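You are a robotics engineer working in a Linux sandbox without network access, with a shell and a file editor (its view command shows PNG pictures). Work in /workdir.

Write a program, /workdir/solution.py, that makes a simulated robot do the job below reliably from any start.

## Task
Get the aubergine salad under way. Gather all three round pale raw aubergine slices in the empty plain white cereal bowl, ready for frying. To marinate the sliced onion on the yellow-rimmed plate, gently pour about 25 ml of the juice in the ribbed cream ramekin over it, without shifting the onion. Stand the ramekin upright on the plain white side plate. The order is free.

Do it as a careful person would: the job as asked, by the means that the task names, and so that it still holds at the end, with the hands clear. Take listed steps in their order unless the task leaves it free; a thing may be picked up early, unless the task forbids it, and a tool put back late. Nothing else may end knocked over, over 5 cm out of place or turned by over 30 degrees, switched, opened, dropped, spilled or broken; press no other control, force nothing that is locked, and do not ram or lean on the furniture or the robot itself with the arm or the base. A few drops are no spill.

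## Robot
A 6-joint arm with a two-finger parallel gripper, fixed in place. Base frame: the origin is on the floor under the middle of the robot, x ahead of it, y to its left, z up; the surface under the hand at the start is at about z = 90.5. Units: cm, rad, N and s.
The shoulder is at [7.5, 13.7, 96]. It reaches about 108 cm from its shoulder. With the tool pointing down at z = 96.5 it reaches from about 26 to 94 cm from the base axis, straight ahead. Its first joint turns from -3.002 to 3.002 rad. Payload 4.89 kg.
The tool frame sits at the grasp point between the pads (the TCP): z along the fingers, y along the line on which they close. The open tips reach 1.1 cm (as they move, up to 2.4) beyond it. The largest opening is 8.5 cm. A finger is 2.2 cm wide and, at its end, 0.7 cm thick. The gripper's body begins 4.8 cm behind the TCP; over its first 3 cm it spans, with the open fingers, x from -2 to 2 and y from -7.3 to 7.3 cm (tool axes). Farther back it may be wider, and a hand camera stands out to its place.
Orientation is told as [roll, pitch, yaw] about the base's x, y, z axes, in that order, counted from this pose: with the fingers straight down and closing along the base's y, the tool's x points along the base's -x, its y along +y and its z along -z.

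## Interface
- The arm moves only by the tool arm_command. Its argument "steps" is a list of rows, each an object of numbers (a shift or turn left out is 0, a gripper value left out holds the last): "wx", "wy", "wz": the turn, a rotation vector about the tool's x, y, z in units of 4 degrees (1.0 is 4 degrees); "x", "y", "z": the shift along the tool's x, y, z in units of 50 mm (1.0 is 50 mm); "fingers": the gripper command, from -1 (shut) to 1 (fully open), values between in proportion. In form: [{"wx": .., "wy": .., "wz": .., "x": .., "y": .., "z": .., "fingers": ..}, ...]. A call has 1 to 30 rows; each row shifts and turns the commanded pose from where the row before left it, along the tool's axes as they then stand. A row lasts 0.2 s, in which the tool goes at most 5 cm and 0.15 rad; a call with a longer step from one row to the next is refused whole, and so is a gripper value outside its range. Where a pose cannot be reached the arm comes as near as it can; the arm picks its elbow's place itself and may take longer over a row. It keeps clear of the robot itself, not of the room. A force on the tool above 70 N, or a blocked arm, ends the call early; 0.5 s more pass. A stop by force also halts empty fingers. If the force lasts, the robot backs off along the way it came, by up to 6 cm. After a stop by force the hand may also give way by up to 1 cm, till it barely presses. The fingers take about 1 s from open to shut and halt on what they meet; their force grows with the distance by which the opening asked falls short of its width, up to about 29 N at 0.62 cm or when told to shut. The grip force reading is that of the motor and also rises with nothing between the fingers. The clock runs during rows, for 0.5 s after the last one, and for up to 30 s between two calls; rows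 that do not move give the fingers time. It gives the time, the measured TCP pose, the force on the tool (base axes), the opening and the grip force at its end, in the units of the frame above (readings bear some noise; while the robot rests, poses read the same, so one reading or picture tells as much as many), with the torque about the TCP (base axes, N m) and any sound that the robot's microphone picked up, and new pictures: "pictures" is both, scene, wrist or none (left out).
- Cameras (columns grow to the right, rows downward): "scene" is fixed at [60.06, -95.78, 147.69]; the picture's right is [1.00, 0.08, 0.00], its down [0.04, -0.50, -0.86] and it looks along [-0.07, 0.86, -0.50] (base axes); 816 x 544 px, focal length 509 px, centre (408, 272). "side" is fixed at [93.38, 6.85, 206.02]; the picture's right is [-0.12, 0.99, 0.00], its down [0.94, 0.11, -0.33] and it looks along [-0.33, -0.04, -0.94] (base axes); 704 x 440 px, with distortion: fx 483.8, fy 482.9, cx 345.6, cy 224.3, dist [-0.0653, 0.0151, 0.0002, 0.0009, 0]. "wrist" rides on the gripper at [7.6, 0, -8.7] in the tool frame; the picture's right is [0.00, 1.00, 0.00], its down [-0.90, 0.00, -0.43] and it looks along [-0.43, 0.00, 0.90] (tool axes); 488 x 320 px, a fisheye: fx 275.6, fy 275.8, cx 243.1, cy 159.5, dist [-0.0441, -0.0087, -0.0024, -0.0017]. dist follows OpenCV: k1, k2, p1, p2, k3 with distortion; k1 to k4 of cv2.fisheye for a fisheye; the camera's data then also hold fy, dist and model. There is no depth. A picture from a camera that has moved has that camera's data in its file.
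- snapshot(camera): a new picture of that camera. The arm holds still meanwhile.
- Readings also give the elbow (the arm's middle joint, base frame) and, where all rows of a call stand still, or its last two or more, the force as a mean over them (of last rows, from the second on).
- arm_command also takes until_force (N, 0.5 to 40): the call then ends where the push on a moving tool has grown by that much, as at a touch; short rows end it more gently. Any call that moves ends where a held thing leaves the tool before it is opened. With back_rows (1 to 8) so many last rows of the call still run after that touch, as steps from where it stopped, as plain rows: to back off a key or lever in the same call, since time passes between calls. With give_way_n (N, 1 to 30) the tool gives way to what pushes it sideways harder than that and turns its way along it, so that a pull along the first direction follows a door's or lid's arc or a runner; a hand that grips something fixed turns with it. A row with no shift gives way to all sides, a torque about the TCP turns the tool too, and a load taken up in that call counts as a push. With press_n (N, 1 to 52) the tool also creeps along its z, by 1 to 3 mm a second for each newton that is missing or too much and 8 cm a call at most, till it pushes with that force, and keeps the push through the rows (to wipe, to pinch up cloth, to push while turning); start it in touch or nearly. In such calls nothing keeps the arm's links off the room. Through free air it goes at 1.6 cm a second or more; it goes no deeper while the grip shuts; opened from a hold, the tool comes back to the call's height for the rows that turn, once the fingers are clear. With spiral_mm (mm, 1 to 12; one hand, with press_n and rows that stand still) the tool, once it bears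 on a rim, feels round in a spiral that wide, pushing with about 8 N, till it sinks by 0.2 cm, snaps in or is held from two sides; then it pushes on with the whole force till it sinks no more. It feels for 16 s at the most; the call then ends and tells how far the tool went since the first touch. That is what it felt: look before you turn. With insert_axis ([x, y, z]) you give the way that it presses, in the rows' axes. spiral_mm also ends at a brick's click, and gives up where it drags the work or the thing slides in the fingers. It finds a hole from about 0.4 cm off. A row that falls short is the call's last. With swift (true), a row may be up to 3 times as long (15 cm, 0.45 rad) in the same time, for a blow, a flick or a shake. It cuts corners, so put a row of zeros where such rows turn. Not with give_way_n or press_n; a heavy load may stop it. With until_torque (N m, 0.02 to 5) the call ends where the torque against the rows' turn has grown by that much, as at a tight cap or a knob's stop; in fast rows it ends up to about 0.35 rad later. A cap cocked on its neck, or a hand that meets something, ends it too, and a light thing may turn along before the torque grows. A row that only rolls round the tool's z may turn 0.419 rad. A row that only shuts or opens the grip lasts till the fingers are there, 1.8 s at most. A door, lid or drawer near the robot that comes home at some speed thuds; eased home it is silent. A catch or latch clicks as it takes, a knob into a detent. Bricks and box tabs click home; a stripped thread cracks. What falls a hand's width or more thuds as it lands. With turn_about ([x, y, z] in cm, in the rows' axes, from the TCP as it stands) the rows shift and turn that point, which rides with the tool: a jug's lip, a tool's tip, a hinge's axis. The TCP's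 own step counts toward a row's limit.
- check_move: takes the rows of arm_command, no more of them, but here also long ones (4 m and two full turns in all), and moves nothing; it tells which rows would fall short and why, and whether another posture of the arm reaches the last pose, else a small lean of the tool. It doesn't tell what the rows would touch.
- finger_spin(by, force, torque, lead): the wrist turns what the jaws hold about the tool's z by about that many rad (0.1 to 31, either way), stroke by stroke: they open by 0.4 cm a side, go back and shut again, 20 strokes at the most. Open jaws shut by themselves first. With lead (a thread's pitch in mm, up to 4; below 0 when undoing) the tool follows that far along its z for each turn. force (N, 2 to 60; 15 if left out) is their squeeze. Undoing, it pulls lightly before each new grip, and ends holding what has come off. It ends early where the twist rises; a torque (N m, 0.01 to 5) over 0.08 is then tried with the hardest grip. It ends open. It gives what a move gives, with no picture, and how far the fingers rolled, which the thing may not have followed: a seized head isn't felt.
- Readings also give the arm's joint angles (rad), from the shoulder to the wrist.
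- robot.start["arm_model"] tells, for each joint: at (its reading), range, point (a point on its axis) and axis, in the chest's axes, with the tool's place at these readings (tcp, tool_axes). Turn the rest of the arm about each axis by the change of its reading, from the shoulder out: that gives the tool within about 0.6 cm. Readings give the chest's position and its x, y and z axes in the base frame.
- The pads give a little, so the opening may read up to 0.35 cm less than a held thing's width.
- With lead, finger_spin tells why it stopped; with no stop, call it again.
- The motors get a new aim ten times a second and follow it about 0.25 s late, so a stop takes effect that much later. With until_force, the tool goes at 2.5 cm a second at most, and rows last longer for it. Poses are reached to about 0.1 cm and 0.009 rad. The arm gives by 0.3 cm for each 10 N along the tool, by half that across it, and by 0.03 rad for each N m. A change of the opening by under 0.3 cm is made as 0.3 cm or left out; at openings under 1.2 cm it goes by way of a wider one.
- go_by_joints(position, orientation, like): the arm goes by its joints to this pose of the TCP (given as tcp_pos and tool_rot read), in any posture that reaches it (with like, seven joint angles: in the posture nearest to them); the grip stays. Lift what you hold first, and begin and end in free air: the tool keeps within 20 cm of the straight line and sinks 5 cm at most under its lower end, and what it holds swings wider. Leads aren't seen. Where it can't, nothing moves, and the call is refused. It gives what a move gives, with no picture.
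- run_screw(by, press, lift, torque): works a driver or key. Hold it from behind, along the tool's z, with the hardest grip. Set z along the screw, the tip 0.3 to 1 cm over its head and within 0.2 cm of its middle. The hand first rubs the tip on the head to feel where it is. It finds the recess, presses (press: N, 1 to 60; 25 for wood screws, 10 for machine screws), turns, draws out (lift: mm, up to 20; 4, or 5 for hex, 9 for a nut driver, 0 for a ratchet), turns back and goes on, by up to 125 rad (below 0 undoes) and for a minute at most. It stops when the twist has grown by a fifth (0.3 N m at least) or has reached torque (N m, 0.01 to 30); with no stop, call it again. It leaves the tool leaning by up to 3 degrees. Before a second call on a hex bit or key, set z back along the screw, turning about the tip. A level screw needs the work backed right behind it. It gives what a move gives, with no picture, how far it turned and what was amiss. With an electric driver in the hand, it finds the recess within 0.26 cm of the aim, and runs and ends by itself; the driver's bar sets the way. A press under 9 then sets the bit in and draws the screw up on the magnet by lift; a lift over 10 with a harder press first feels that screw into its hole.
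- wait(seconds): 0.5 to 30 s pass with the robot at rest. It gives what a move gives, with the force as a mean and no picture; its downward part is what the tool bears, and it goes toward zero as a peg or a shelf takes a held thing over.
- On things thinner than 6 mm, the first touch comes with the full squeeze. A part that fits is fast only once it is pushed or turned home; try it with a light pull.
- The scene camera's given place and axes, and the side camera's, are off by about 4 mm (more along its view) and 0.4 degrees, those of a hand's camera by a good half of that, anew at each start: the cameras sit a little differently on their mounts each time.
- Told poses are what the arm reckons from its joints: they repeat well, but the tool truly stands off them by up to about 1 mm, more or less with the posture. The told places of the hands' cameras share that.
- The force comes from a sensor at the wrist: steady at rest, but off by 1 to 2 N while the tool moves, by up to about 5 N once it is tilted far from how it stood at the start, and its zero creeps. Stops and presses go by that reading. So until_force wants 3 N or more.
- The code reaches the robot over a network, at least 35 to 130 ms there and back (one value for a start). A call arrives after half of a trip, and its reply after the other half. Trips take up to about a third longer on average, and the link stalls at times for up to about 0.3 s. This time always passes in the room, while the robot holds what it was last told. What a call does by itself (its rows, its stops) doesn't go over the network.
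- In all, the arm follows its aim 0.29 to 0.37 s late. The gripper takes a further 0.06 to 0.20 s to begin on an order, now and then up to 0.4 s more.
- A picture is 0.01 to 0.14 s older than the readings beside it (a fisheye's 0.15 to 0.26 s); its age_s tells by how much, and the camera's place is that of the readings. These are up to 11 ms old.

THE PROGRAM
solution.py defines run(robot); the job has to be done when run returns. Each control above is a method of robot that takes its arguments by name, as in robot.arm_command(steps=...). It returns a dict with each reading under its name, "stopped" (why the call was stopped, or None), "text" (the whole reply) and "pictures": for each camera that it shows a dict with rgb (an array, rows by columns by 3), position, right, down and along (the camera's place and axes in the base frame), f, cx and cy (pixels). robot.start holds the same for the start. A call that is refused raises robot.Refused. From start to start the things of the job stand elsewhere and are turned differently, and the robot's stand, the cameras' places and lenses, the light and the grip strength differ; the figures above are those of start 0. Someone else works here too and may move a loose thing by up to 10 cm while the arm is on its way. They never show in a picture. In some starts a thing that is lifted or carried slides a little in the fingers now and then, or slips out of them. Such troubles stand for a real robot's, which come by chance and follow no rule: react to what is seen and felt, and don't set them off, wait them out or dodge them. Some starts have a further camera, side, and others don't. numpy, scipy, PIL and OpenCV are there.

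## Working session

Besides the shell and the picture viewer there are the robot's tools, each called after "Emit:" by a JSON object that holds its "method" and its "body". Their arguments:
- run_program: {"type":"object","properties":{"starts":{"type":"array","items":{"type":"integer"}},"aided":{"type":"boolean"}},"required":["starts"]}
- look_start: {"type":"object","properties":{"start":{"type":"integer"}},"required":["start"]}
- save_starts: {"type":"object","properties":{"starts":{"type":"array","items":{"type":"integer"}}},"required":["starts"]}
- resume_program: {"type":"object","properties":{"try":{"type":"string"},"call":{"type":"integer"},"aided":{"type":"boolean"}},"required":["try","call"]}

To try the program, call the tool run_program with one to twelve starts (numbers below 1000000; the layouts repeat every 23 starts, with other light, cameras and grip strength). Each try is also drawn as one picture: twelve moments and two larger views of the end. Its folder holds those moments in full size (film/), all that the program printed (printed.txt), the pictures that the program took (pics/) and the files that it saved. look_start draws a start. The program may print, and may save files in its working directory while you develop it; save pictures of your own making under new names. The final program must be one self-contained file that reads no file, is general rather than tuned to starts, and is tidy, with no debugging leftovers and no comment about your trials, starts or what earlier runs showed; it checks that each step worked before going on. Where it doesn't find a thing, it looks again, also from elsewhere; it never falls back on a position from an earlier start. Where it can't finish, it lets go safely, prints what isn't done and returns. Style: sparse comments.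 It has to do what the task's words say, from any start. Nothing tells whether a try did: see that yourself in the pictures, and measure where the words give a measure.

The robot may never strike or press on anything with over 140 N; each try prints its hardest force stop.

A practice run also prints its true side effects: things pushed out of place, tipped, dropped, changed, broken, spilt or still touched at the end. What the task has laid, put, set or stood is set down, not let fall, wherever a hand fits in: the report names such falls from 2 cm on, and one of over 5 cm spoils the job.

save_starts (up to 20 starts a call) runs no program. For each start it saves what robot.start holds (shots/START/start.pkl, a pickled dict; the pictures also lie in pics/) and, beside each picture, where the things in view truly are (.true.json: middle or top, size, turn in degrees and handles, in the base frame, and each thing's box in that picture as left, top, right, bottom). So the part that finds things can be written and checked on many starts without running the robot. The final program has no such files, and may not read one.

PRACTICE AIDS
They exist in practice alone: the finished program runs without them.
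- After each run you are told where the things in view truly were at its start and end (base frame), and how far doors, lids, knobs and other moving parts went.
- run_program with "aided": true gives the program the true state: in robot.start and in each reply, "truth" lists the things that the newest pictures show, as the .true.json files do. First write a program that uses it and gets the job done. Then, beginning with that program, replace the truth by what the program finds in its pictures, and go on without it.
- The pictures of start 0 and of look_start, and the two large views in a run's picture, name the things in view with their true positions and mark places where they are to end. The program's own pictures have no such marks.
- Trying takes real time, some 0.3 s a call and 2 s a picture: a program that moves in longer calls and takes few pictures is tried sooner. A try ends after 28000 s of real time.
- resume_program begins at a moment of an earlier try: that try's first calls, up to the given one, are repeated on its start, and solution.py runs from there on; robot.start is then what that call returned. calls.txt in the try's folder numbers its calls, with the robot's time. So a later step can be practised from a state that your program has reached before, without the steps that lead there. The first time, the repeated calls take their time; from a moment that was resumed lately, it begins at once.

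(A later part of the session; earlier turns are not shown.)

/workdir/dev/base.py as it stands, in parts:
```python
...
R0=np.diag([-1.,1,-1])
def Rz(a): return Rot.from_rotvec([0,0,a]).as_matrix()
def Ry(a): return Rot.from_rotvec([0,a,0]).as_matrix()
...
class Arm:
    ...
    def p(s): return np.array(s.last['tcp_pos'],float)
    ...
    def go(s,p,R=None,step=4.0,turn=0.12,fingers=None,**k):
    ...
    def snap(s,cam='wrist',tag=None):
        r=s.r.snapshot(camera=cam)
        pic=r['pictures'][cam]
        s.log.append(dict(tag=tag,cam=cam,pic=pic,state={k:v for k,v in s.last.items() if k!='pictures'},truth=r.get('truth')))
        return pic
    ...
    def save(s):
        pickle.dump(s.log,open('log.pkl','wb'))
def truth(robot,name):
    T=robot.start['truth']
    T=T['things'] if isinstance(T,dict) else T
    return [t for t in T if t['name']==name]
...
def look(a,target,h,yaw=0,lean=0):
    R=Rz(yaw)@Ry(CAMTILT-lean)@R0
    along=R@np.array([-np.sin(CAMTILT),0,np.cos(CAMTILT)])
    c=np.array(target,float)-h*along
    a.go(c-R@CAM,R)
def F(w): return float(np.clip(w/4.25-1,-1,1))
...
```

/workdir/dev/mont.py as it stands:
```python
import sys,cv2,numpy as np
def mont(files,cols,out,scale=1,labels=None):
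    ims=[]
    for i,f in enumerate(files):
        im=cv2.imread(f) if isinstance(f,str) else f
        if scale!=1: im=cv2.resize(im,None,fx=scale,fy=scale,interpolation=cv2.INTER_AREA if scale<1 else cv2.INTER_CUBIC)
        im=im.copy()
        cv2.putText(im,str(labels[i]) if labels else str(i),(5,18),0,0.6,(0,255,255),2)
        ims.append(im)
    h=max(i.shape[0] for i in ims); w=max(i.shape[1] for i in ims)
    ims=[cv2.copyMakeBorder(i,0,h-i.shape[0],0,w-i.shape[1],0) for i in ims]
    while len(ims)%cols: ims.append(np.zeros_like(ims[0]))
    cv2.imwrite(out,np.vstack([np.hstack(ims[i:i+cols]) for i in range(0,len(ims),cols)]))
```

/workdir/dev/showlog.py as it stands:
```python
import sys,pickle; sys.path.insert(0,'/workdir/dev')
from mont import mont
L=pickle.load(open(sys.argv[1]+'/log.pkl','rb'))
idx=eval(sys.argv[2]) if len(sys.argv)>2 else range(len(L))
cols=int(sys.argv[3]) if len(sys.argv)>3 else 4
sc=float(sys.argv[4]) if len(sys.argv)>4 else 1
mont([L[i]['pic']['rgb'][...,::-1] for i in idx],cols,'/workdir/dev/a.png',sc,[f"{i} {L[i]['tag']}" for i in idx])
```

```bash
cd /workdir; head -12 runs/005_start0/printed.txt | cut -c1-200;  python3 dev/showlog.py runs/005_start0 '[0,2,3,4,5,6,9,12,13,14,15,17,18,19,21,22,23,25,26,30]' 4 0.95; python3 -c "
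import pickle
L=pickle.load(open('runs/005_start0/log.pkl','rb'))
for i,l in enumerate(L):
    print(i,l['tag'],[ (t['centre'],t['tilt'],t['foot_top_z'],[k for k in t if k not in ('name','centre','size','yaw','tilt','foot_top_z')]) for t in l['truth'] if t['name']=='ramekin'])
"
```

```text
above t 3.8 p [58.54, 25.94, 99.74] rot [-0.005, -0.004, 0.0] F [-0.2, -0.5, 0.0] T [0.07, -0.03, -0.01] w 2.24 0.1 None
weigh empty 26.0 [-0.32, -0.3, -0.1] [0.06, -0.11, -0.01]
weigh empty 48.1 [-0.49, -0.29, -0.16] [0.0, -0.08, -0.01]
weigh empty 70.2 [-0.5, -0.32, -0.13] [0.0, -0.09, -0.01]
down t 73.1 p [58.49, 25.96, 95.62] rot [0.005, -0.002, 0.0] F [0.2, -0.3, 0.5] T [0.03, 0.03, -0.01] w 2.24 0.0 None
grip t 75.1 p [58.5, 25.92, 95.78] rot [-0.007, -0.003, -0.002] F [-0.4, -0.8, 3.2] T [-0.3, -0.02, -0.02] w 0.6 28.1 None
lift t 77.5 p [58.47, 25.98, 99.53] rot [0.009, -0.001, -0.002] F [-0.5, 0.6, -2.9] T [0.02, -0.05, -0.02] w 0.56 28.7 None
weigh held 99.7 [-0.61, 0.6, -2.82] [0.06, -0.07, -0.02]
weigh held 121.8 [-0.66, 0.63, -2.84] [-0.03, -0.1, -0.01]
weigh held 143.9 [-0.66, 0.59, -2.91] [0.03, -0.06, -0.01]
over t 148.4 p [81.93, 11.77, 101.88] rot [0.004, 0.0, 0.0] F [-0.2, -0.6, -2.6] T [0.18, -0.03, -0.01] w 0.56 27.9 None
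weigh 0 171.7 [-0.01, -0.33, -2.54] [0.11, 0.01, 0.01]
0 level0 [([58.5, 21.8, 92.8], 0, [90.5, 95.1], [])]
1 above [([58.5, 21.8, 92.8], 0, [90.5, 95.1], [])]
2 down [([58.5, 21.8, 92.8], 0, [90.5, 95.1], [])]
3 grip [([58.5, 21.8, 92.9], 1, [90.5, 95.3], [])]
4 lift [([58.4, 22.0, 96.4], 4, [93.8, 99.0], [])]
5 over [([81.7, 7.7, 96.9], 4, [94.2, 99.5], [])]
6 tilt24 [([81.8, 8.4, 98.4], 28, [94.2, 102.6], [])]
7 held24 [([81.8, 8.4, 98.4], 28, [94.2, 102.6], [])]
8 after24 [([81.7, 7.8, 96.8], 4, [94.2, 99.4], [])]
9 tilt28 [([81.8, 8.4, 98.7], 32, [94.3, 103.1], [])]
10 held28 [([81.8, 8.4, 98.7], 32, [94.3, 103.1], [])]
11 after28 [([81.8, 7.8, 96.8], 4, [94.1, 99.4], [])]
12 tilt32 [([81.7, 8.4, 98.8], 36, [94.3, 103.4], [])]
13 held32 [([81.7, 8.4, 98.8], 35, [94.3, 103.4], [])]
14 after32 [([81.8, 7.8, 96.8], 4, [94.2, 99.4], [])]
15 tilt36 [([81.7, 8.3, 99.0], 40, [94.3, 103.7], [])]
16 tilt36 [([81.7, 8.3, 99.0], 40, [94.3, 103.7], [])]
17 held36 [([81.7, 8.3, 99.0], 40, [94.3, 103.7], [])]
18 after36 [([81.8, 7.8, 96.8], 4, [94.2, 99.4], [])]
19 tilt40 [([81.7, 8.3, 99.1], 43, [94.4, 103.9], [])]
20 tilt40 [([81.7, 8.3, 99.1], 43, [94.3, 103.9], [])]
21 held40 [([81.7, 8.3, 99.1], 43, [94.4, 103.9], [])]
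22 after40 [([81.9, 7.8, 96.8], 4, [94.2, 99.4], [])]
23 tilt44 [([81.7, 8.3, 99.2], 48, [94.3, 104.1], [])]
24 held44 [([81.7, 8.3, 99.2], 48, [94.3, 104.1], [])]
25 after44 [([81.9, 7.8, 96.8], 4, [94.2, 99.4], [])]
26 overplate [([53.8, -39.7, 96.7], 4, [94.1, 99.4], [])]
27 set [([54.2, -39.7, 93.6], 3, [91.1, 96.2], [])]
28 off [([54.2, -39.7, 93.4], 0, [91.1, 95.7], [])]
29 level1 [([54.2, -39.7, 93.4], 0, [91.1, 95.7], [])]
30 plate [([54.2, -39.7, 93.4], 0, [91.1, 95.7], [])]
```

View /workdir/dev/a.png

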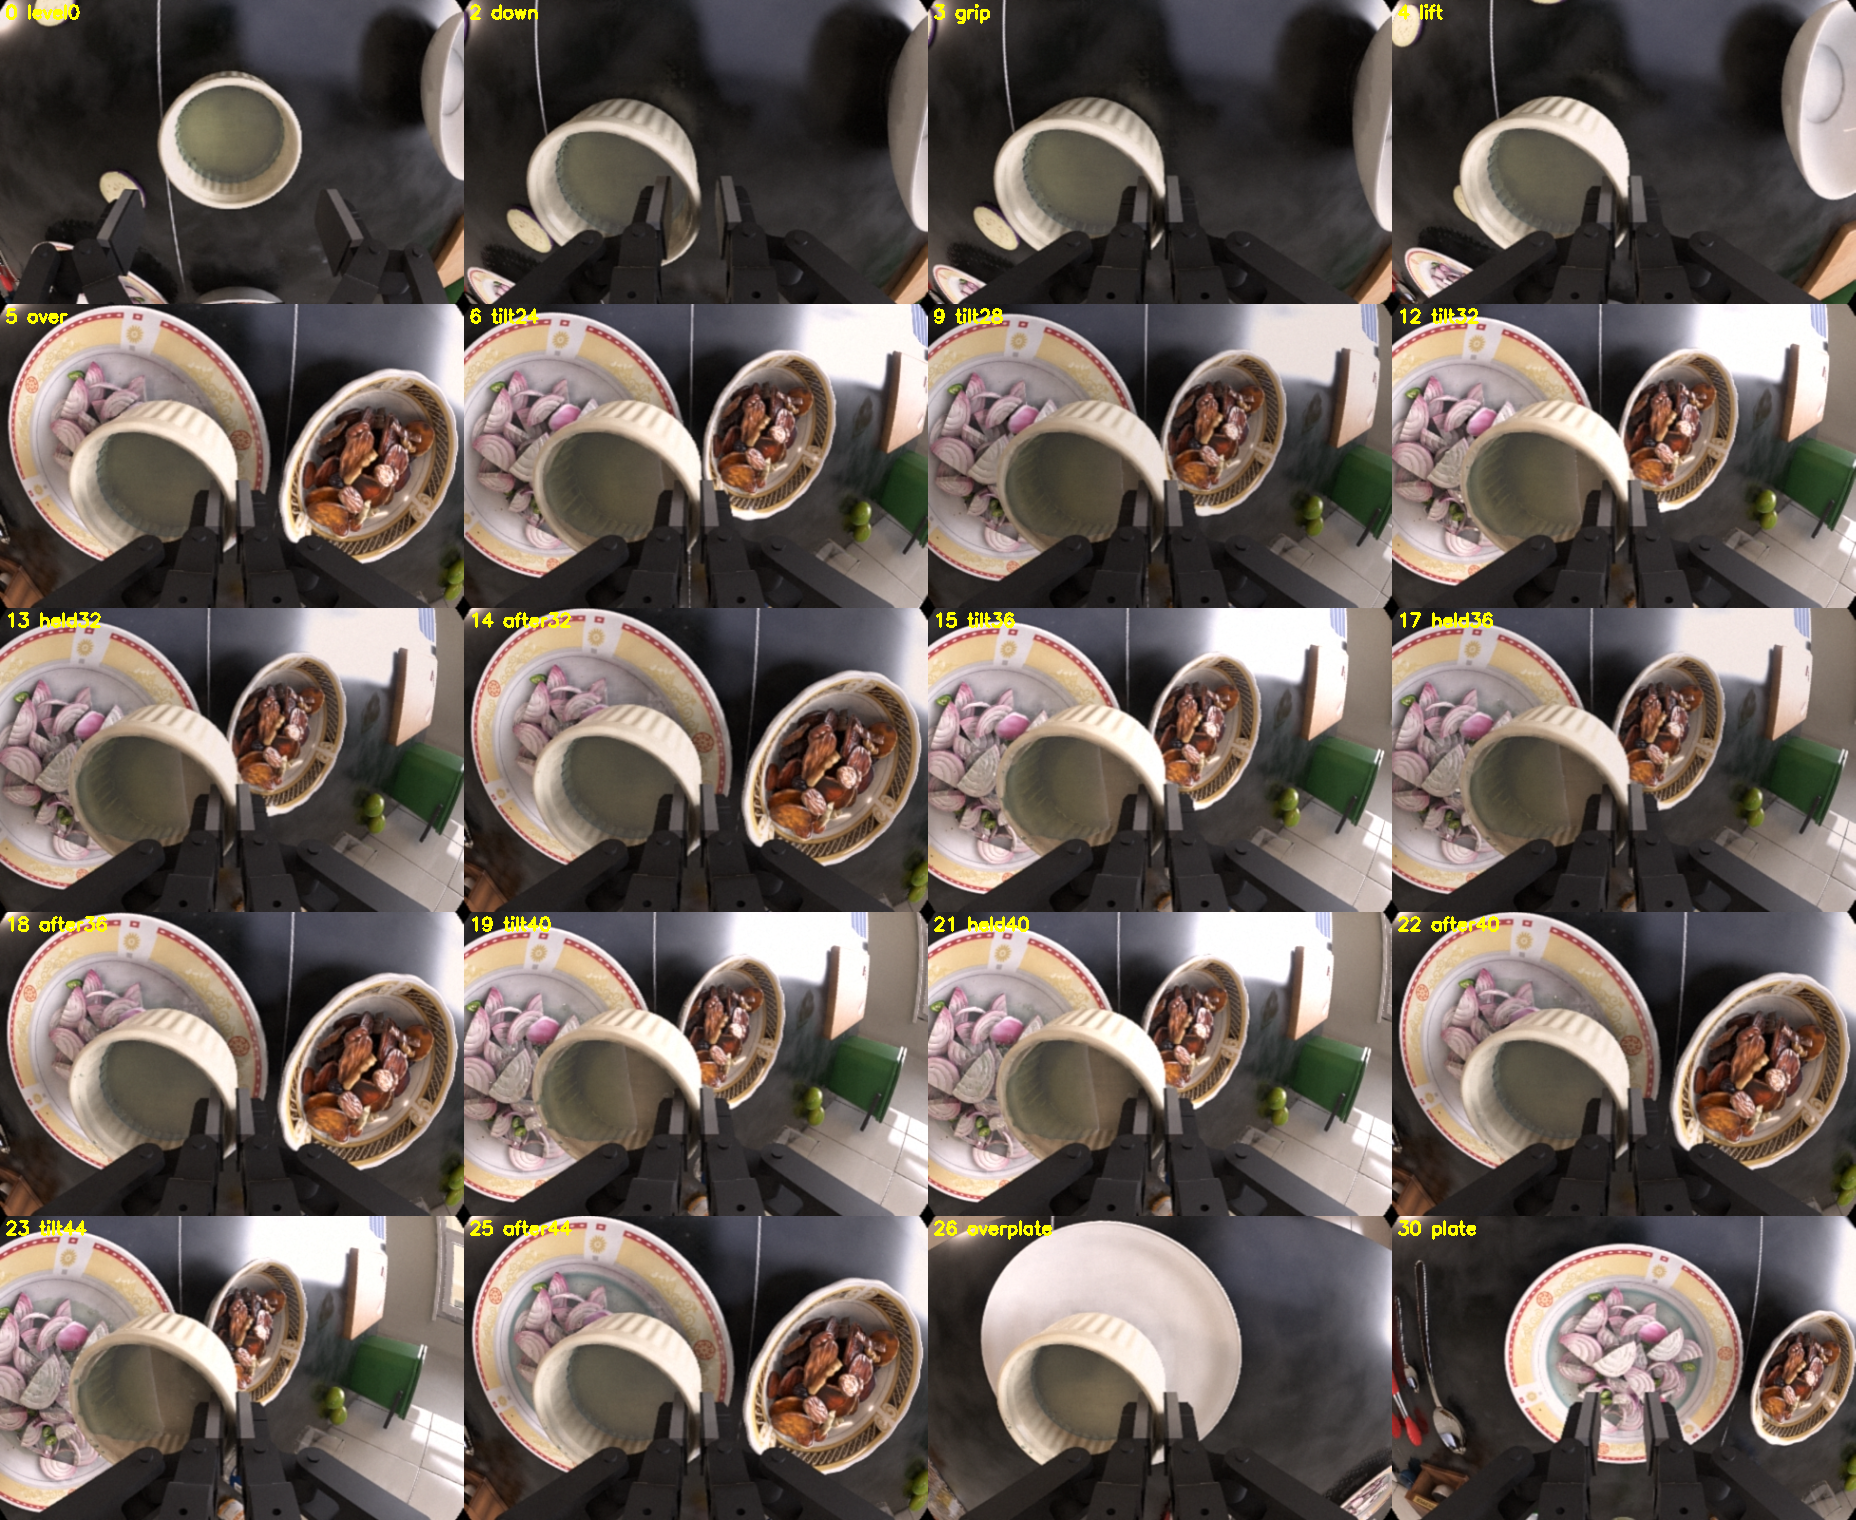

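```bash
cd /workdir; python3 -c "
import sys,pickle; sys.path.insert(0,'dev')
from mont import *
L=pickle.load(open('runs/005_start0/log.pkl','rb'))
idx=[2,5,14,25,10,13,21,24]
mont([L[i]['pic']['rgb'][80:300,55:275,::-1] for i in idx],4,'dev/a.png',2.2,[L[i]['tag'] for i in idx])
mont([L[i]['pic']['rgb'][...,::-1] for i in (20,29)],2,'dev/b.png',1.2)
"
```

```text
(no output)
```

View /workdir/dev/a.png

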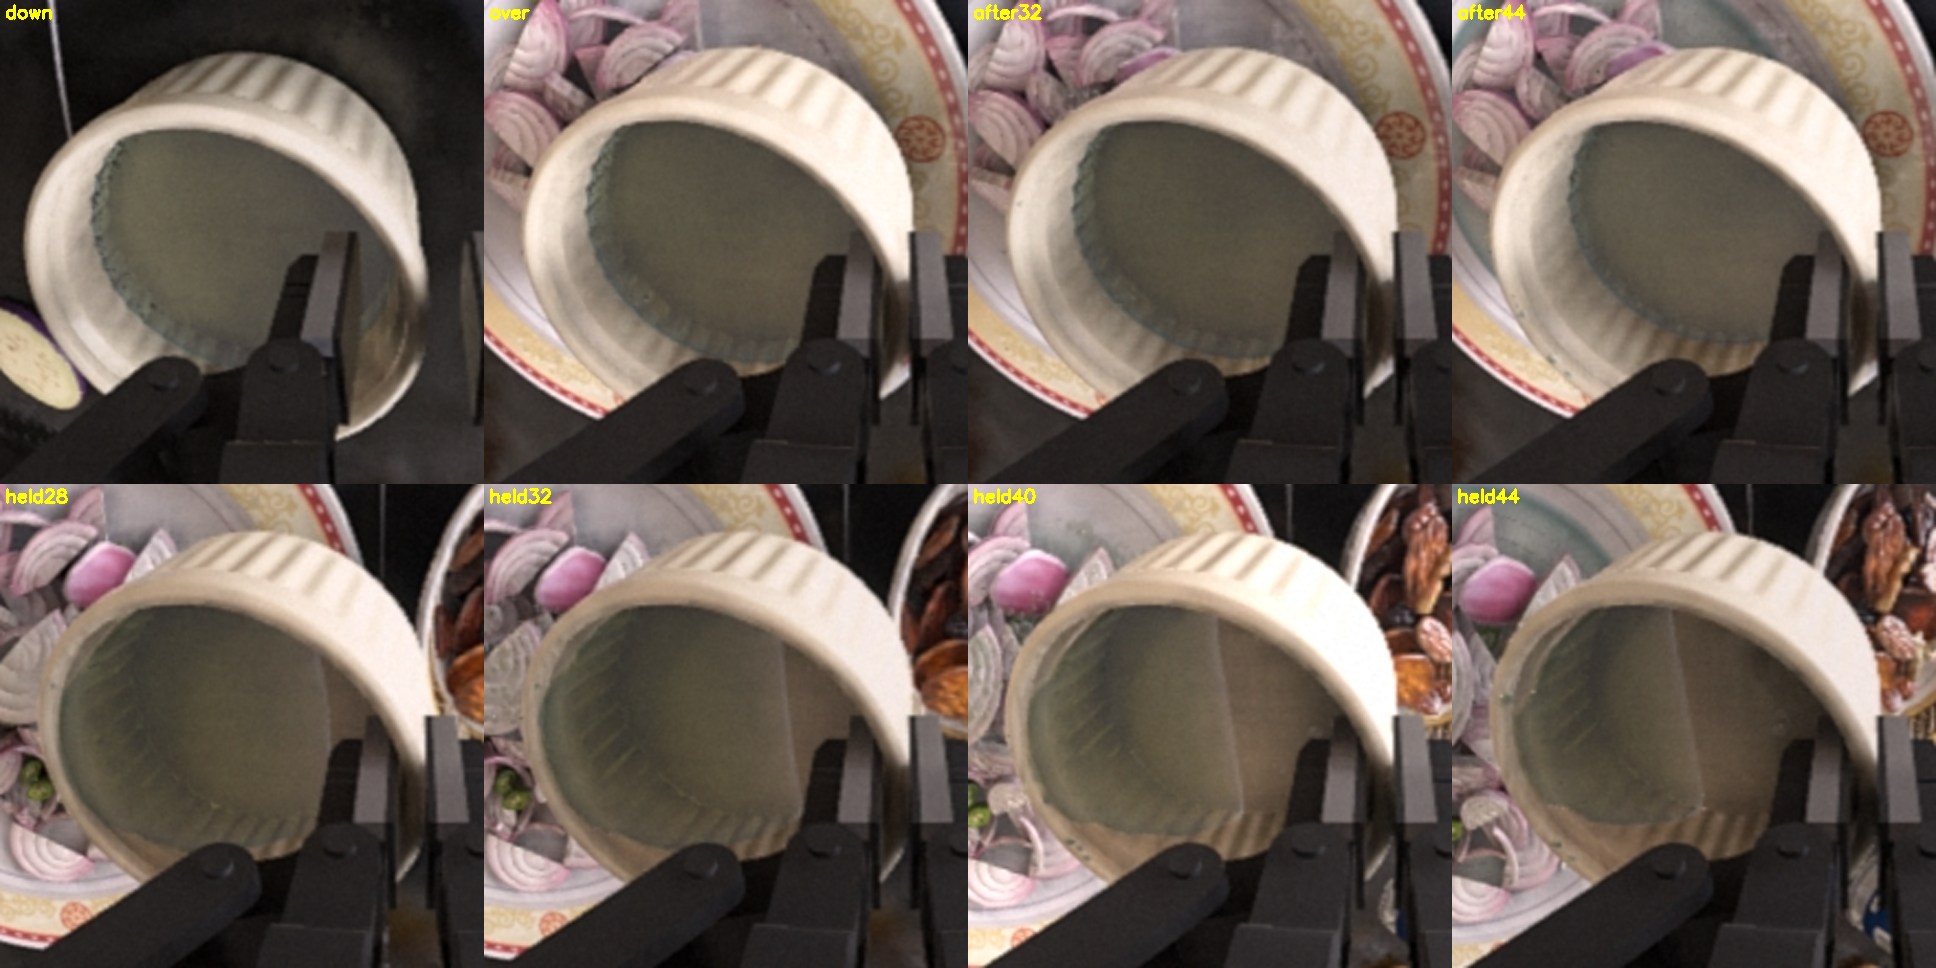

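View /workdir/dev/b.png

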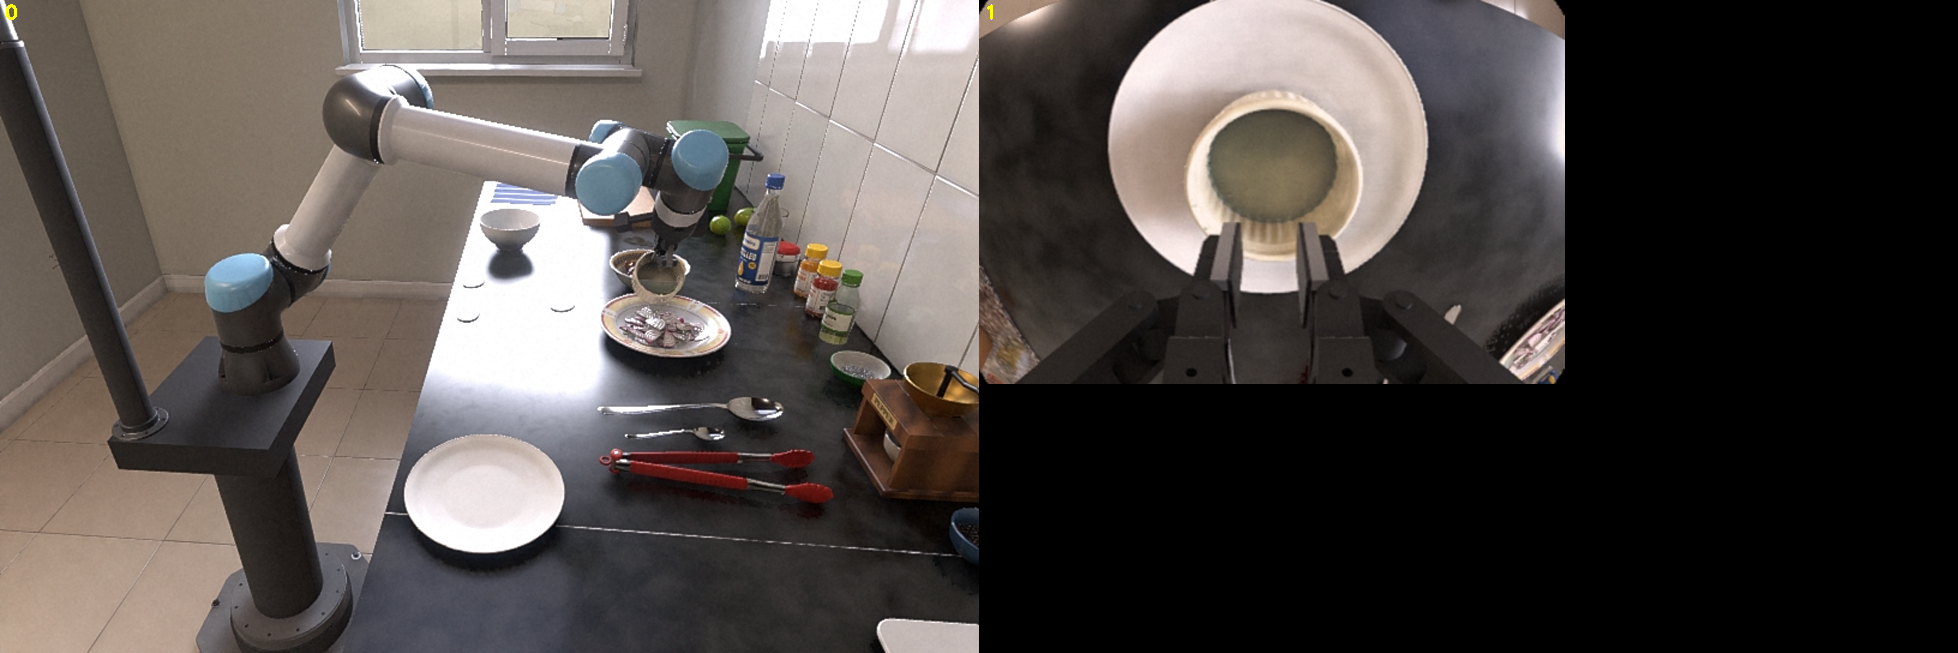

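```bash
cd /workdir; cat > dev/e4.py <<'E'
def run(robot):
    a=Arm(robot)
    T=robot.start['truth']
    a.log.append(dict(tag='start',cam='wrist',pic=robot.start['pictures']['wrist'],state={k:v for k,v in a.last.items() if k!='pictures'},truth=T))
    ram=np.array(truth(robot,'ramekin')[0]['centre']); pl=np.array(truth(robot,'yellow-rimmed plate')[0]['centre']); sp=np.array(truth(robot,'side plate')[0]['centre']); bowl=np.array(truth(robot,'cereal bowl')[0]['centre'])
    ys=[-25,8,40]
    if a.p[1]>8: ys=ys[::-1]
    for y in ys:
        a.go([55,y,127],Ry(0.15)@R0,step=4.8); a.snap(tag='survey')
    def side():
        a.go([sp[0],sp[1]+4,106],R0,step=4.8); a.snap(tag='side')
    def bw():
        a.go([bowl[0],bowl[1],103],R0,step=4.8); a.snap(tag='bowl')
    (bw if ys[-1]>0 else side)()
    s=truth(robot,'raw aubergine slice')[0]; c=s['centre']; yaw=np.radians((s['yaw']+90)%180-90)
    a.go([c[0],c[1],103],Rz(yaw)@R0,step=4.8,turn=0.145); a.snap(tag='slice')
    top=np.array([ram[0],ram[1],95.1])
    look(a,top,18,lean=0.45); a.snap(tag='level0')
    a.go([ram[0],ram[1]+4.15,99.7],R0,fingers=F(2.4)); a.snap(tag='pre')
    a.go([ram[0],ram[1]+4.15,104],R0)
    a.go([pl[0]-6,pl[1],110],R0,step=4.8,fingers=1); a.snap(tag='onion')
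    a.save()
E
cat dev/base.py dev/e4.py > solution.py
```

```text
(no output)
```

Emit:
{"method": "run_program", "body": {"starts": [1,2,3,4,5,6,7,8,9,10,11,12], "aided": true}}

```text
start 1: the program ran to its end; ended at 20 s after 17 calls; force stops 0; side effects: none; picture: runs/006_start1/film.png
truly, at the start (base frame, cm): raw aubergine slice middle [54.2, 20.2, 90.8], turned -61.0 degrees; cereal bowl middle [62.0, 41.8, 93.9], turned -75.0 degrees; raw aubergine slice middle [43.9, 29.5, 90.8], turned 87.0 degrees; raw aubergine slice middle [39.6, 15.6, 90.8], turned 34.0 degrees; ramekin middle [43.1, 4.1, 92.8], turned 27.0 degrees; yellow-rimmed plate middle [77.8, 2.8, 91.8], turned -90.0 degrees; side plate middle [49.7, -24.1, 91.5], turned 100.0 degrees; onion sliver middle [72.0, 3.0, 91.7], turned 69.0 degrees; inner onion layer middle [72.5, 0.1, 92.0], turned -48.0 degrees; middle onion layer middle [72.7, 0.1, 91.9], turned -48.0 degrees; outer onion layer middle [72.0, 1.7, 91.5], turned -35.0 degrees; outer onion layer middle [73.1, 3.9, 92.0], turned 100.0 degrees; outer onion layer middle [73.0, 0.2, 91.9], turned -48.0 degrees; outer onion layer middle [73.6, -2.0, 91.5], turned 126.0 degrees; red onion piece middle [74.3, 5.5, 92.1], turned -123.0 degrees; onion heart middle [75.9, 2.5, 92.8], turned -64.0 degrees
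truly, at the end (base frame, cm): raw aubergine slice middle [54.2, 20.2, 90.8], turned -61.0 degrees; cereal bowl middle [62.0, 41.8, 93.9], turned -75.0 degrees; raw aubergine slice middle [43.9, 29.5, 90.8], turned 87.0 degrees; raw aubergine slice middle [39.6, 15.6, 90.8], turned 34.0 degrees; ramekin middle [43.1, 4.1, 92.8], turned 27.0 degrees; yellow-rimmed plate middle [77.8, 2.8, 91.8], turned -90.0 degrees; side plate middle [49.7, -24.1, 91.5], turned 100.0 degrees; onion heart middle [75.9, 2.5, 92.8], turned -64.0 degrees; inner onion layer middle [76.2, 2.5, 92.8], turned -64.0 degrees; middle onion layer middle [76.5, 2.5, 92.8], turned -64.0 degrees; outer onion layer middle [76.8, 2.4, 92.8], turned -64.0 degrees; outer onion layer middle [73.1, 3.9, 92.0], turned 100.0 degrees; middle onion layer middle [73.3, 3.9, 92.0], turned 100.0 degrees; inner onion layer middle [73.5, 3.8, 92.0], turned 100.0 degrees; onion heart middle [73.6, 3.8, 92.0], turned 100.0 degrees; onion heart middle [72.2, 0.1, 92.0], turned -48.0 degrees

start 2: the program ran to its end; ended at 21 s after 17 calls; force stops 0; side effects: none; picture: runs/006_start2/film.png
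truly, at the start (base frame, cm): raw aubergine slice middle [47.7, 7.6, 90.8], turned 119.0 degrees; cereal bowl middle [48.1, 57.0, 93.9], turned 175.0 degrees; raw aubergine slice middle [55.8, 11.5, 90.8], turned -129.0 degrees; raw aubergine slice middle [44.9, 32.0, 90.8], turned -30.0 degrees; ramekin middle [63.3, -6.8, 92.8], turned -105.0 degrees; yellow-rimmed plate middle [82.8, 2.8, 91.8], turned -90.0 degrees; side plate middle [53.8, -28.6, 91.5], turned 113.0 degrees; inner onion layer middle [77.5, 0.1, 92.0], turned -48.0 degrees; outer onion layer middle [78.1, 3.9, 92.0], turned 100.0 degrees; outer onion layer middle [77.0, 1.7, 91.5], turned -35.0 degrees; middle onion layer middle [77.7, 0.1, 91.9], turned -48.0 degrees; outer onion layer middle [78.0, 0.2, 91.9], turned -48.0 degrees; outer onion layer middle [78.6, -2.0, 91.5], turned 126.0 degrees; red onion piece middle [79.3, 5.5, 92.1], turned -123.0 degrees; inner onion layer middle [79.9, 6.8, 92.1], turned -47.0 degrees; outer onion layer middle [80.4, -0.7, 92.1], turned 41.0 degrees
truly, at the end (base frame, cm): raw aubergine slice middle [47.7, 7.6, 90.8], turned 119.0 degrees; cereal bowl middle [48.1, 57.0, 93.9], turned 175.0 degrees; raw aubergine slice middle [55.8, 11.5, 90.8], turned -129.0 degrees; raw aubergine slice middle [44.9, 32.0, 90.8], turned -30.0 degrees; ramekin middle [63.3, -6.8, 92.8], turned -105.0 degrees; yellow-rimmed plate middle [82.8, 2.8, 91.8], turned -90.0 degrees; side plate middle [53.8, -28.6, 91.5], turned 113.0 degrees; onion heart middle [80.9, 2.5, 92.8], turned -64.0 degrees; inner onion layer middle [81.2, 2.5, 92.8], turned -64.0 degrees; middle onion layer middle [81.5, 2.5, 92.8], turned -64.0 degrees; outer onion layer middle [81.8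, 2.4, 92.8], turned -64.0 degrees; outer onion layer middle [78.1, 3.9, 92.0], turned 100.0 degrees; middle onion layer middle [78.3, 3.9, 92.0], turned 100.0 degrees; inner onion layer middle [78.5, 3.8, 92.0], turned 100.0 degrees; onion heart middle [78.6, 3.8, 92.0], turned 100.0 degrees; onion heart middle [77.2, 0.1, 92.0], turned -48.0 degrees
truly, parts that move: top drawer slides from 0 (shut) to 475 (open) mm: 0 at the start, 0 to 0 on the way, 0 at the end; second drawer slides from 0 (shut) to 475 (open) mm: 0 at the start, 0 to 0 on the way, 0 at the end

start 3: the program ran to its end; ended at 21 s after 17 calls; force stops 0; side effects: none; picture: runs/006_start3/film.png
truly, at the start (base frame, cm): raw aubergine slice middle [39.6, 28.0, 90.8], turned 49.0 degrees; cereal bowl middle [57.9, 41.4, 93.9], turned -72.0 degrees; raw aubergine slice middle [58.1, 4.4, 90.8], turned 160.0 degrees; raw aubergine slice middle [42.8, 16.9, 90.8], turned 163.0 degrees; ramekin middle [45.0, 0.4, 92.8], turned 151.0 degrees; yellow-rimmed plate middle [77.8, 2.8, 91.8], turned -90.0 degrees; side plate middle [49.2, -35.6, 91.5], turned 8.0 degrees
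truly, at the end (base frame, cm): raw aubergine slice middle [39.6, 28.0, 90.8], turned 49.0 degrees; cereal bowl middle [57.9, 41.4, 93.9], turned -72.0 degrees; raw aubergine slice middle [58.1, 4.4, 90.8], turned 160.0 degrees; raw aubergine slice middle [42.8, 16.9, 90.8], turned 163.0 degrees; ramekin middle [45.0, 0.4, 92.8], turned 151.0 degrees; yellow-rimmed plate middle [77.8, 2.8, 91.8], turned -90.0 degrees; side plate middle [49.2, -35.6, 91.5], turned 8.0 degrees; onion heart middle [75.9, 2.5, 92.8], turned -64.0 degrees; inner onion layer middle [76.2, 2.5, 92.8], turned -64.0 degrees; middle onion layer middle [76.5, 2.4, 92.8], turned -64.0 degrees; outer onion layer middle [76.8, 2.4, 92.8], turned -64.0 degrees; outer onion layer middle [73.1, 3.9, 92.0], turned 100.0 degrees; middle onion layer middle [73.3, 3.9, 92.0], turned 100.0 degrees; inner onion layer middle [73.5, 3.8, 92.0], turned 100.0 degrees; onion heart middle [73.6, 3.8, 92.0], turned 100.0 degrees; onion heart middle [72.2, 0.1, 92.0], turned -48.0 degrees

start 4: the program ran to its end; ended at 21 s after 17 calls; force stops 0; side effects: none; picture: runs/006_start4/film.png
truly, at the start (base frame, cm): raw aubergine slice middle [60.6, 12.9, 90.8], turned -79.0 degrees; cereal bowl middle [58.7, 35.8, 93.9], turned 4.0 degrees; raw aubergine slice middle [44.4, 6.0, 90.8], turned 2.0 degrees; raw aubergine slice middle [62.5, 21.8, 90.8], turned 124.0 degrees; ramekin middle [55.4, 2.2, 92.8], turned -38.0 degrees; yellow-rimmed plate middle [82.8, 2.8, 91.8], turned -90.0 degrees; side plate middle [49.8, -33.0, 91.5], turned -94.0 degrees; teaspoon middle [80.0, -26.5, 91.2], turned 3.0 degrees; tongs middle [83.7, -32.6, 92.0], turned -2.0 degrees
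truly, at the end (base frame, cm): raw aubergine slice middle [60.6, 12.9, 90.8], turned -79.0 degrees; cereal bowl middle [58.7, 35.8, 93.9], turned 4.0 degrees; raw aubergine slice middle [44.4, 6.0, 90.8], turned 2.0 degrees; raw aubergine slice middle [62.5, 21.8, 90.8], turned 124.0 degrees; ramekin middle [55.4, 2.2, 92.8], turned -38.0 degrees; yellow-rimmed plate middle [82.8, 2.8, 91.8], turned -90.0 degrees; side plate middle [49.8, -33.0, 91.5], turned -94.0 degrees; onion heart middle [80.9, 2.5, 92.8], turned -64.0 degrees; inner onion layer middle [81.2, 2.5, 92.8], turned -64.0 degrees; middle onion layer middle [81.5, 2.5, 92.8], turned -64.0 degrees; outer onion layer middle [81.8, 2.4, 92.8], turned -64.0 degrees; outer onion layer middle [78.1, 3.9, 92.0], turned 100.0 degrees; middle onion layer middle [78.3, 3.9, 92.0], turned 100.0 degrees; inner onion layer middle [78.5, 3.8, 92.0], turned 100.0 degrees; onion heart middle [77.2, 0.1, 92.0], turned -48.0 degrees; onion sliver middle [77.0, 3.0, 91.7], turned 69.0 degrees

start 5: the program ran to its end; ended at 20 s after 17 calls; force stops 0; side effects: none; picture: runs/006_start5/film.png
truly, at the start (base frame, cm): raw aubergine slice middle [62.9, 24.1, 90.8], turned -105.0 degrees; cereal bowl middle [55.7, 46.8, 93.9], turned -86.0 degrees; raw aubergine slice middle [51.5, 28.6, 90.8], turned 65.0 degrees; raw aubergine slice middle [51.3, 13.1, 90.8], turned -41.0 degrees; ramekin middle [57.3, -0.1, 92.8], turned 116.0 degrees; yellow-rimmed plate middle [82.8, 2.8, 91.8], turned -90.0 degrees; side plate middle [52.8, -36.8, 91.5], turned -74.0 degrees
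truly, at the end (base frame, cm): raw aubergine slice middle [62.9, 24.1, 90.8], turned -105.0 degrees; cereal bowl middle [55.7, 46.8, 93.9], turned -86.0 degrees; raw aubergine slice middle [51.5, 28.6, 90.8], turned 65.0 degrees; raw aubergine slice middle [51.3, 13.1, 90.8], turned -41.0 degrees; ramekin middle [57.3, -0.1, 92.8], turned 116.0 degrees; yellow-rimmed plate middle [82.8, 2.8, 91.8], turned -90.0 degrees; side plate middle [52.8, -36.8, 91.5], turned -74.0 degrees; onion heart middle [80.9, 2.5, 92.8], turned -64.0 degrees; inner onion layer middle [81.2, 2.5, 92.8], turned -64.0 degrees; middle onion layer middle [81.5, 2.4, 92.8], turned -64.0 degrees; outer onion layer middle [81.8, 2.4, 92.8], turned -64.0 degrees; outer onion layer middle [78.1, 3.9, 92.0], turned 100.0 degrees; middle onion layer middle [78.3, 3.9, 92.0], turned 100.0 degrees; inner onion layer middle [78.5, 3.8, 92.0], turned 100.0 degrees; red onion piece middle [79.3, 5.5, 92.1], turned -123.0 degrees; onion heart middle [77.2, 0.1, 92.0], turned -48.0 degrees

start 6: the program ran to its end; ended at 21 s after 17 calls; force stops 0; side effects: none; picture: runs/006_start6/film.png
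truly, at the start (base frame, cm): raw aubergine slice middle [60.1, 22.4, 90.8], turned 72.0 degrees; cereal bowl middle [52.6, 43.8, 93.9], turned 160.0 degrees; raw aubergine slice middle [67.4, 23.3, 90.8], turned -2.0 degrees; raw aubergine slice middle [45.5, 23.0, 90.8], turned -70.0 degrees; ramekin middle [58.5, 0.2, 92.8], turned 2.0 degrees; yellow-rimmed plate middle [82.8, -2.2, 91.8], turned -90.0 degrees; side plate middle [55.7, -20.6, 91.5], turned -88.0 degrees; outer onion layer middle [78.1, -1.1, 92.0], turned 100.0 degrees; outer onion layer middle [77.0, -3.3, 91.5], turned -35.0 degrees; middle onion layer middle [77.7, -4.9, 91.9], turned -48.0 degrees; outer onion layer middle [78.0, -4.8, 91.9], turned -48.0 degrees; red onion piece middle [79.3, 0.5, 92.1], turned -123.0 degrees; inner onion layer middle [79.9, 1.7, 92.1], turned -48.0 degrees; middle onion layer middle [80.0, 1.8, 92.1], turned -47.0 degrees; outer onion layer middle [80.2, 1.9, 92.2], turned -47.0 degrees; inner onion layer middle [81.2, -2.5, 92.8], turned -64.0 degrees
truly, at the end (base frame, cm): raw aubergine slice middle [60.1, 22.4, 90.8], turned 72.0 degrees; cereal bowl middle [52.6, 43.8, 93.9], turned 160.0 degrees; raw aubergine slice middle [67.4, 23.3, 90.8], turned -2.0 degrees; raw aubergine slice middle [45.5, 23.0, 90.8], turned -70.0 degrees; ramekin middle [58.5, 0.2, 92.8], turned 2.0 degrees; yellow-rimmed plate middle [82.8, -2.2, 91.8], turned -90.0 degrees; side plate middle [55.7, -20.6, 91.5], turned -88.0 degrees; onion heart middle [80.9, -2.5, 92.8], turned -64.0 degrees; inner onion layer middle [81.2, -2.5, 92.8], turned -64.0 degrees; middle onion layer middle [81.5, -2.6, 92.8], turned -64.0 degrees; outer onion layer middle [81.8,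 -2.6, 92.8], turned -64.0 degrees; outer onion layer middle [78.1, -1.1, 92.0], turned 100.0 degrees; middle onion layer middle [78.3, -1.1, 92.0], turned 100.0 degrees; inner onion layer middle [78.5, -1.2, 92.0], turned 100.0 degrees; onion heart middle [77.2, -4.9, 92.0], turned -48.0 degrees; onion sliver middle [77.0, -2.0, 91.7], turned 69.0 degrees
truly, parts that move: top drawer slides from 0 (shut) to 475 (open) mm: 0 at the start, 0 to 0 on the way, 0 at the end

start 7: the program ran to its end; ended at 22 s after 17 calls; force stops 0; side effects: none; picture: runs/006_start7/film.png
truly, at the start (base frame, cm): raw aubergine slice middle [60.6, 24.3, 90.8], turned -64.0 degrees; cereal bowl middle [58.3, 46.6, 93.9], turned 172.0 degrees; raw aubergine slice middle [45.0, 25.1, 90.8], turned -100.0 degrees; raw aubergine slice middle [48.3, 33.5, 90.8], turned -95.0 degrees; ramekin middle [52.0, 9.2, 92.8], turned -151.0 degrees; yellow-rimmed plate middle [77.8, 7.8, 91.8], turned -90.0 degrees; side plate middle [51.5, -35.3, 91.5], turned 165.0 degrees
truly, at the end (base frame, cm): raw aubergine slice middle [60.6, 24.3, 90.8], turned -64.0 degrees; cereal bowl middle [58.3, 46.6, 93.9], turned 172.0 degrees; raw aubergine slice middle [45.0, 25.1, 90.8], turned -100.0 degrees; raw aubergine slice middle [48.3, 33.5, 90.8], turned -95.0 degrees; ramekin middle [52.0, 9.2, 92.8], turned -151.0 degrees; yellow-rimmed plate middle [77.8, 7.8, 91.8], turned -90.0 degrees; side plate middle [51.5, -35.3, 91.5], turned 165.0 degrees; onion heart middle [75.9, 7.5, 92.8], turned -64.0 degrees; inner onion layer middle [76.2, 7.5, 92.8], turned -64.0 degrees; middle onion layer middle [76.5, 7.5, 92.8], turned -64.0 degrees; outer onion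 layer middle [76.8, 7.4, 92.8], turned -64.0 degrees; outer onion layer middle [73.1, 8.9, 92.0], turned 100.0 degrees; middle onion layer middle [73.3, 8.9, 92.0], turned 100.0 degrees; inner onion layer middle [73.5, 8.8, 92.0], turned 100.0 degrees; onion heart middle [72.2, 5.1, 92.0], turned -48.0 degrees; onion sliver middle [72.0, 8.0, 91.7], turned 69.0 degrees

start 8: the program ran to its end; ended at 20 s after 17 calls; force stops 0; side effects: none; picture: runs/006_start8/film.png
truly, at the start (base frame, cm): raw aubergine slice middle [49.2, 35.3, 90.8], turned 42.0 degrees; cereal bowl middle [65.9, 43.9, 93.9], turned 47.0 degrees; raw aubergine slice middle [46.1, 0.0, 90.8], turned 142.0 degrees; raw aubergine slice middle [48.3, 11.2, 90.8], turned 17.0 degrees; ramekin middle [59.2, -1.6, 92.8], turned -122.0 degrees; yellow-rimmed plate middle [82.8, 2.8, 91.8], turned -90.0 degrees; side plate middle [56.9, -38.0, 91.5], turned 167.0 degrees
truly, at the end (base frame, cm): raw aubergine slice middle [49.2, 35.3, 90.8], turned 42.0 degrees; cereal bowl middle [65.9, 43.9, 93.9], turned 47.0 degrees; raw aubergine slice middle [46.1, 0.0, 90.8], turned 142.0 degrees; raw aubergine slice middle [48.3, 11.2, 90.8], turned 17.0 degrees; ramekin middle [59.2, -1.6, 92.8], turned -122.0 degrees; yellow-rimmed plate middle [82.8, 2.8, 91.8], turned -90.0 degrees; side plate middle [56.9, -38.0, 91.5], turned 167.0 degrees; onion heart middle [80.9, 2.5, 92.8], turned -64.0 degrees; inner onion layer middle [81.2, 2.5, 92.8], turned -64.0 degrees; middle onion layer middle [81.5, 2.4, 92.8], turned -64.0 degrees; outer onion layer middle [81.8, 2.4, 92.8], turned -64.0 degrees; outer onion layer middle [78.1, 3.9, 92.0], turned 100.0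 degrees; middle onion layer middle [78.3, 3.9, 92.0], turned 100.0 degrees; inner onion layer middle [78.5, 3.8, 92.0], turned 100.0 degrees; onion heart middle [77.2, 0.1, 92.0], turned -48.0 degrees; red onion piece middle [79.3, 5.5, 92.1], turned -123.0 degrees
truly, parts that move: top drawer slides from 0 (shut) to 475 (open) mm: 0 at the start, 0 to 0 on the way, 0 at the end

start 9: the program ran to its end; ended at 22 s after 17 calls; force stops 0; side effects: none; picture: runs/006_start9/film.png
truly, at the start (base frame, cm): raw aubergine slice middle [40.9, 29.3, 90.8], turned 76.0 degrees; cereal bowl middle [45.2, 45.4, 93.9], turned -8.0 degrees; raw aubergine slice middle [57.3, 18.7, 90.8], turned 101.0 degrees; raw aubergine slice middle [59.7, 39.8, 90.8], turned -63.0 degrees; ramekin middle [45.3, 5.8, 92.8], turned 48.0 degrees; yellow-rimmed plate middle [77.8, 7.8, 91.8], turned -90.0 degrees; side plate middle [50.5, -27.4, 91.5], turned 84.0 degrees
truly, at the end (base frame, cm): raw aubergine slice middle [40.9, 29.3, 90.8], turned 76.0 degrees; cereal bowl middle [45.2, 45.4, 93.9], turned -8.0 degrees; raw aubergine slice middle [57.3, 18.7, 90.8], turned 101.0 degrees; raw aubergine slice middle [59.7, 39.8, 90.8], turned -63.0 degrees; ramekin middle [45.3, 5.8, 92.8], turned 48.0 degrees; yellow-rimmed plate middle [77.8, 7.8, 91.8], turned -90.0 degrees; side plate middle [50.5, -27.4, 91.5], turned 84.0 degrees; onion heart middle [75.9, 7.5, 92.8], turned -64.0 degrees; inner onion layer middle [76.2, 7.5, 92.8], turned -64.0 degrees; middle onion layer middle [76.5, 7.4, 92.8], turned -64.0 degrees; outer onion layer middle [76.8, 7.4, 92.8], turned -64.0 degrees; outer onion layer middle [73.1, 8.9, 92.0], turned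 100.0 degrees; middle onion layer middle [73.3, 8.9, 92.0], turned 100.0 degrees; inner onion layer middle [73.5, 8.8, 92.0], turned 100.0 degrees; onion heart middle [73.6, 8.8, 92.0], turned 100.0 degrees; onion heart middle [72.2, 5.1, 92.0], turned -48.0 degrees
truly, parts that move: top drawer slides from 0 (shut) to 475 (open) mm: 0 at the start, 0 to 0 on the way, 0 at the end

start 10: the program ran to its end; ended at 20 s after 17 calls; force stops 0; side effects: none; picture: runs/006_start10/film.png
truly, at the start (base frame, cm): raw aubergine slice middle [54.6, 16.8, 90.8], turned 175.0 degrees; cereal bowl middle [47.1, 44.0, 93.9], turned 132.0 degrees; raw aubergine slice middle [50.2, 8.8, 90.8], turned -133.0 degrees; raw aubergine slice middle [43.8, 18.1, 90.8], turned 121.0 degrees; ramekin middle [47.2, -19.2, 92.8], turned -80.0 degrees; yellow-rimmed plate middle [77.8, -2.2, 91.8], turned -90.0 degrees; side plate middle [50.2, -38.4, 91.5], turned 167.0 degrees; outer onion layer middle [73.1, -1.1, 92.0], turned 100.0 degrees; outer onion layer middle [72.0, -3.3, 91.5], turned -35.0 degrees; outer onion layer middle [73.0, -4.8, 91.9], turned -48.0 degrees; red onion piece middle [74.3, 0.5, 92.1], turned -123.0 degrees; onion heart middle [74.6, 1.7, 92.0], turned -48.0 degrees; inner onion layer middle [74.9, 1.8, 92.1], turned -47.0 degrees; middle onion layer middle [75.0, 1.8, 92.1], turned -47.0 degrees; outer onion layer middle [75.2, 1.9, 92.2], turned -47.0 degrees; inner onion layer middle [76.2, -2.5, 92.8], turned -64.0 degrees
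truly, at the end (base frame, cm): raw aubergine slice middle [54.6, 16.8, 90.8], turned 175.0 degrees; cereal bowl middle [47.1, 44.0, 93.9], turned 132.0 degrees; raw aubergine slice middle [50.2, 8.8, 90.8], turned -133.0 degrees; raw aubergine slice middle [43.8, 18.1, 90.8], turned 121.0 degrees; ramekin middle [47.2, -19.2, 92.8], turned -80.0 degrees; yellow-rimmed plate middle [77.8, -2.2, 91.8], turned -90.0 degrees; side plate middle [50.2, -38.4, 91.5], turned 167.0 degrees; onion heart middle [75.9, -2.5, 92.8], turned -64.0 degrees; inner onion layer middle [76.2, -2.5, 92.8], turned -64.0 degrees; middle onion layer middle [76.5, -2.5, 92.8], turned -64.0 degrees; outer onion layer middle [76.8, -2.6, 92.8], turned -64.0 degrees; outer onion layer middle [73.1, -1.1, 92.0], turned 100.0 degrees; middle onion layer middle [73.3, -1.1, 92.0], turned 100.0 degrees; inner onion layer middle [73.5, -1.2, 92.0], turned 100.0 degrees; onion heart middle [73.6, -1.2, 92.0], turned 100.0 degrees; onion heart middle [72.2, -4.9, 92.0], turned -48.0 degrees

start 11: the program ran to its end; ended at 18 s after 17 calls; force stops 0; side effects: none; picture: runs/006_start11/film.png
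truly, at the start (base frame, cm): raw aubergine slice middle [60.6, 9.7, 90.8], turned -133.0 degrees; cereal bowl middle [56.4, 40.2, 93.9], turned -92.0 degrees; raw aubergine slice middle [61.4, 22.6, 90.8], turned 11.0 degrees; raw aubergine slice middle [46.3, 25.0, 90.8], turned -85.0 degrees; ramekin middle [43.9, 1.3, 92.8], turned 64.0 degrees; yellow-rimmed plate middle [77.8, 2.8, 91.8], turned -90.0 degrees; side plate middle [46.9, -24.2, 91.5], turned 129.0 degrees
truly, at the end (base frame, cm): raw aubergine slice middle [60.6, 9.7, 90.8], turned -133.0 degrees; cereal bowl middle [56.4, 40.2, 93.9], turned -92.0 degrees; raw aubergine slice middle [61.4, 22.6, 90.8], turned 11.0 degrees; raw aubergine slice middle [46.3, 25.0, 90.8], turned -85.0 degrees; ramekin middle [43.9, 1.3, 92.8], turned 64.0 degrees; yellow-rimmed plate middle [77.8, 2.8, 91.8], turned -90.0 degrees; side plate middle [46.9, -24.2, 91.5], turned 129.0 degrees; onion heart middle [75.9, 2.5, 92.8], turned -64.0 degrees; inner onion layer middle [76.2, 2.5, 92.8], turned -64.0 degrees; middle onion layer middle [76.5, 2.4, 92.8], turned -64.0 degrees; outer onion layer middle [76.8, 2.4, 92.8], turned -64.0 degrees; outer onion layer middle [73.1, 3.9, 92.0], turned 100.0 degrees; middle onion layer middle [73.3, 3.9, 92.0], turned 100.0 degrees; inner onion layer middle [73.5, 3.8, 92.0], turned 100.0 degrees; onion heart middle [73.6, 3.8, 92.0], turned 100.0 degrees; onion heart middle [72.2, 0.1, 92.0], turned -48.0 degrees

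start 12: the program ran to its end; ended at 18 s after 17 calls; force stops 0; side effects: none; picture: runs/006_start12/film.png
truly, at the start (base frame, cm): raw aubergine slice middle [60.6, 16.2, 90.8], turned 105.0 degrees; cereal bowl middle [67.1, 38.0, 93.9], turned 54.0 degrees; raw aubergine slice middle [50.4, 24.8, 90.8], turned -86.0 degrees; raw aubergine slice middle [51.4, 0.9, 90.8], turned 158.0 degrees; ramekin middle [69.3, -9.2, 92.8], turned 74.0 degrees; yellow-rimmed plate middle [87.8, -2.2, 91.8], turned -90.0 degrees; side plate middle [61.2, -34.3, 91.5], turned 78.0 degrees
truly, at the end (base frame, cm): raw aubergine slice middle [60.6, 16.2, 90.8], turned 105.0 degrees; cereal bowl middle [67.1, 38.0, 93.9], turned 54.0 degrees; raw aubergine slice middle [50.4, 24.8, 90.8], turned -86.0 degrees; raw aubergine slice middle [51.4, 0.9, 90.8], turned 158.0 degrees; ramekin middle [69.3, -9.2, 92.8], turned 74.0 degrees; yellow-rimmed plate middle [87.8, -2.2, 91.8], turned -90.0 degrees; side plate middle [61.2, -34.3, 91.5], turned 78.0 degrees; onion heart middle [85.9, -2.5, 92.8], turned -64.0 degrees; inner onion layer middle [86.2, -2.5, 92.8], turned -64.0 degrees; middle onion layer middle [86.5, -2.6, 92.8], turned -64.0 degrees; outer onion layer middle [86.8, -2.6, 92.8], turned -64.0 degrees; outer onion layer middle [83.1, -1.1, 92.0], turned 100.0 degrees; middle onion layer middle [83.3, -1.1, 92.0], turned 100.0 degrees; inner onion layer middle [83.5, -1.2, 92.0], turned 100.0 degrees; onion heart middle [83.6, -1.2, 92.0], turned 100.0 degrees; onion heart middle [82.2, -4.9, 92.0], turned -48.0 degrees
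```

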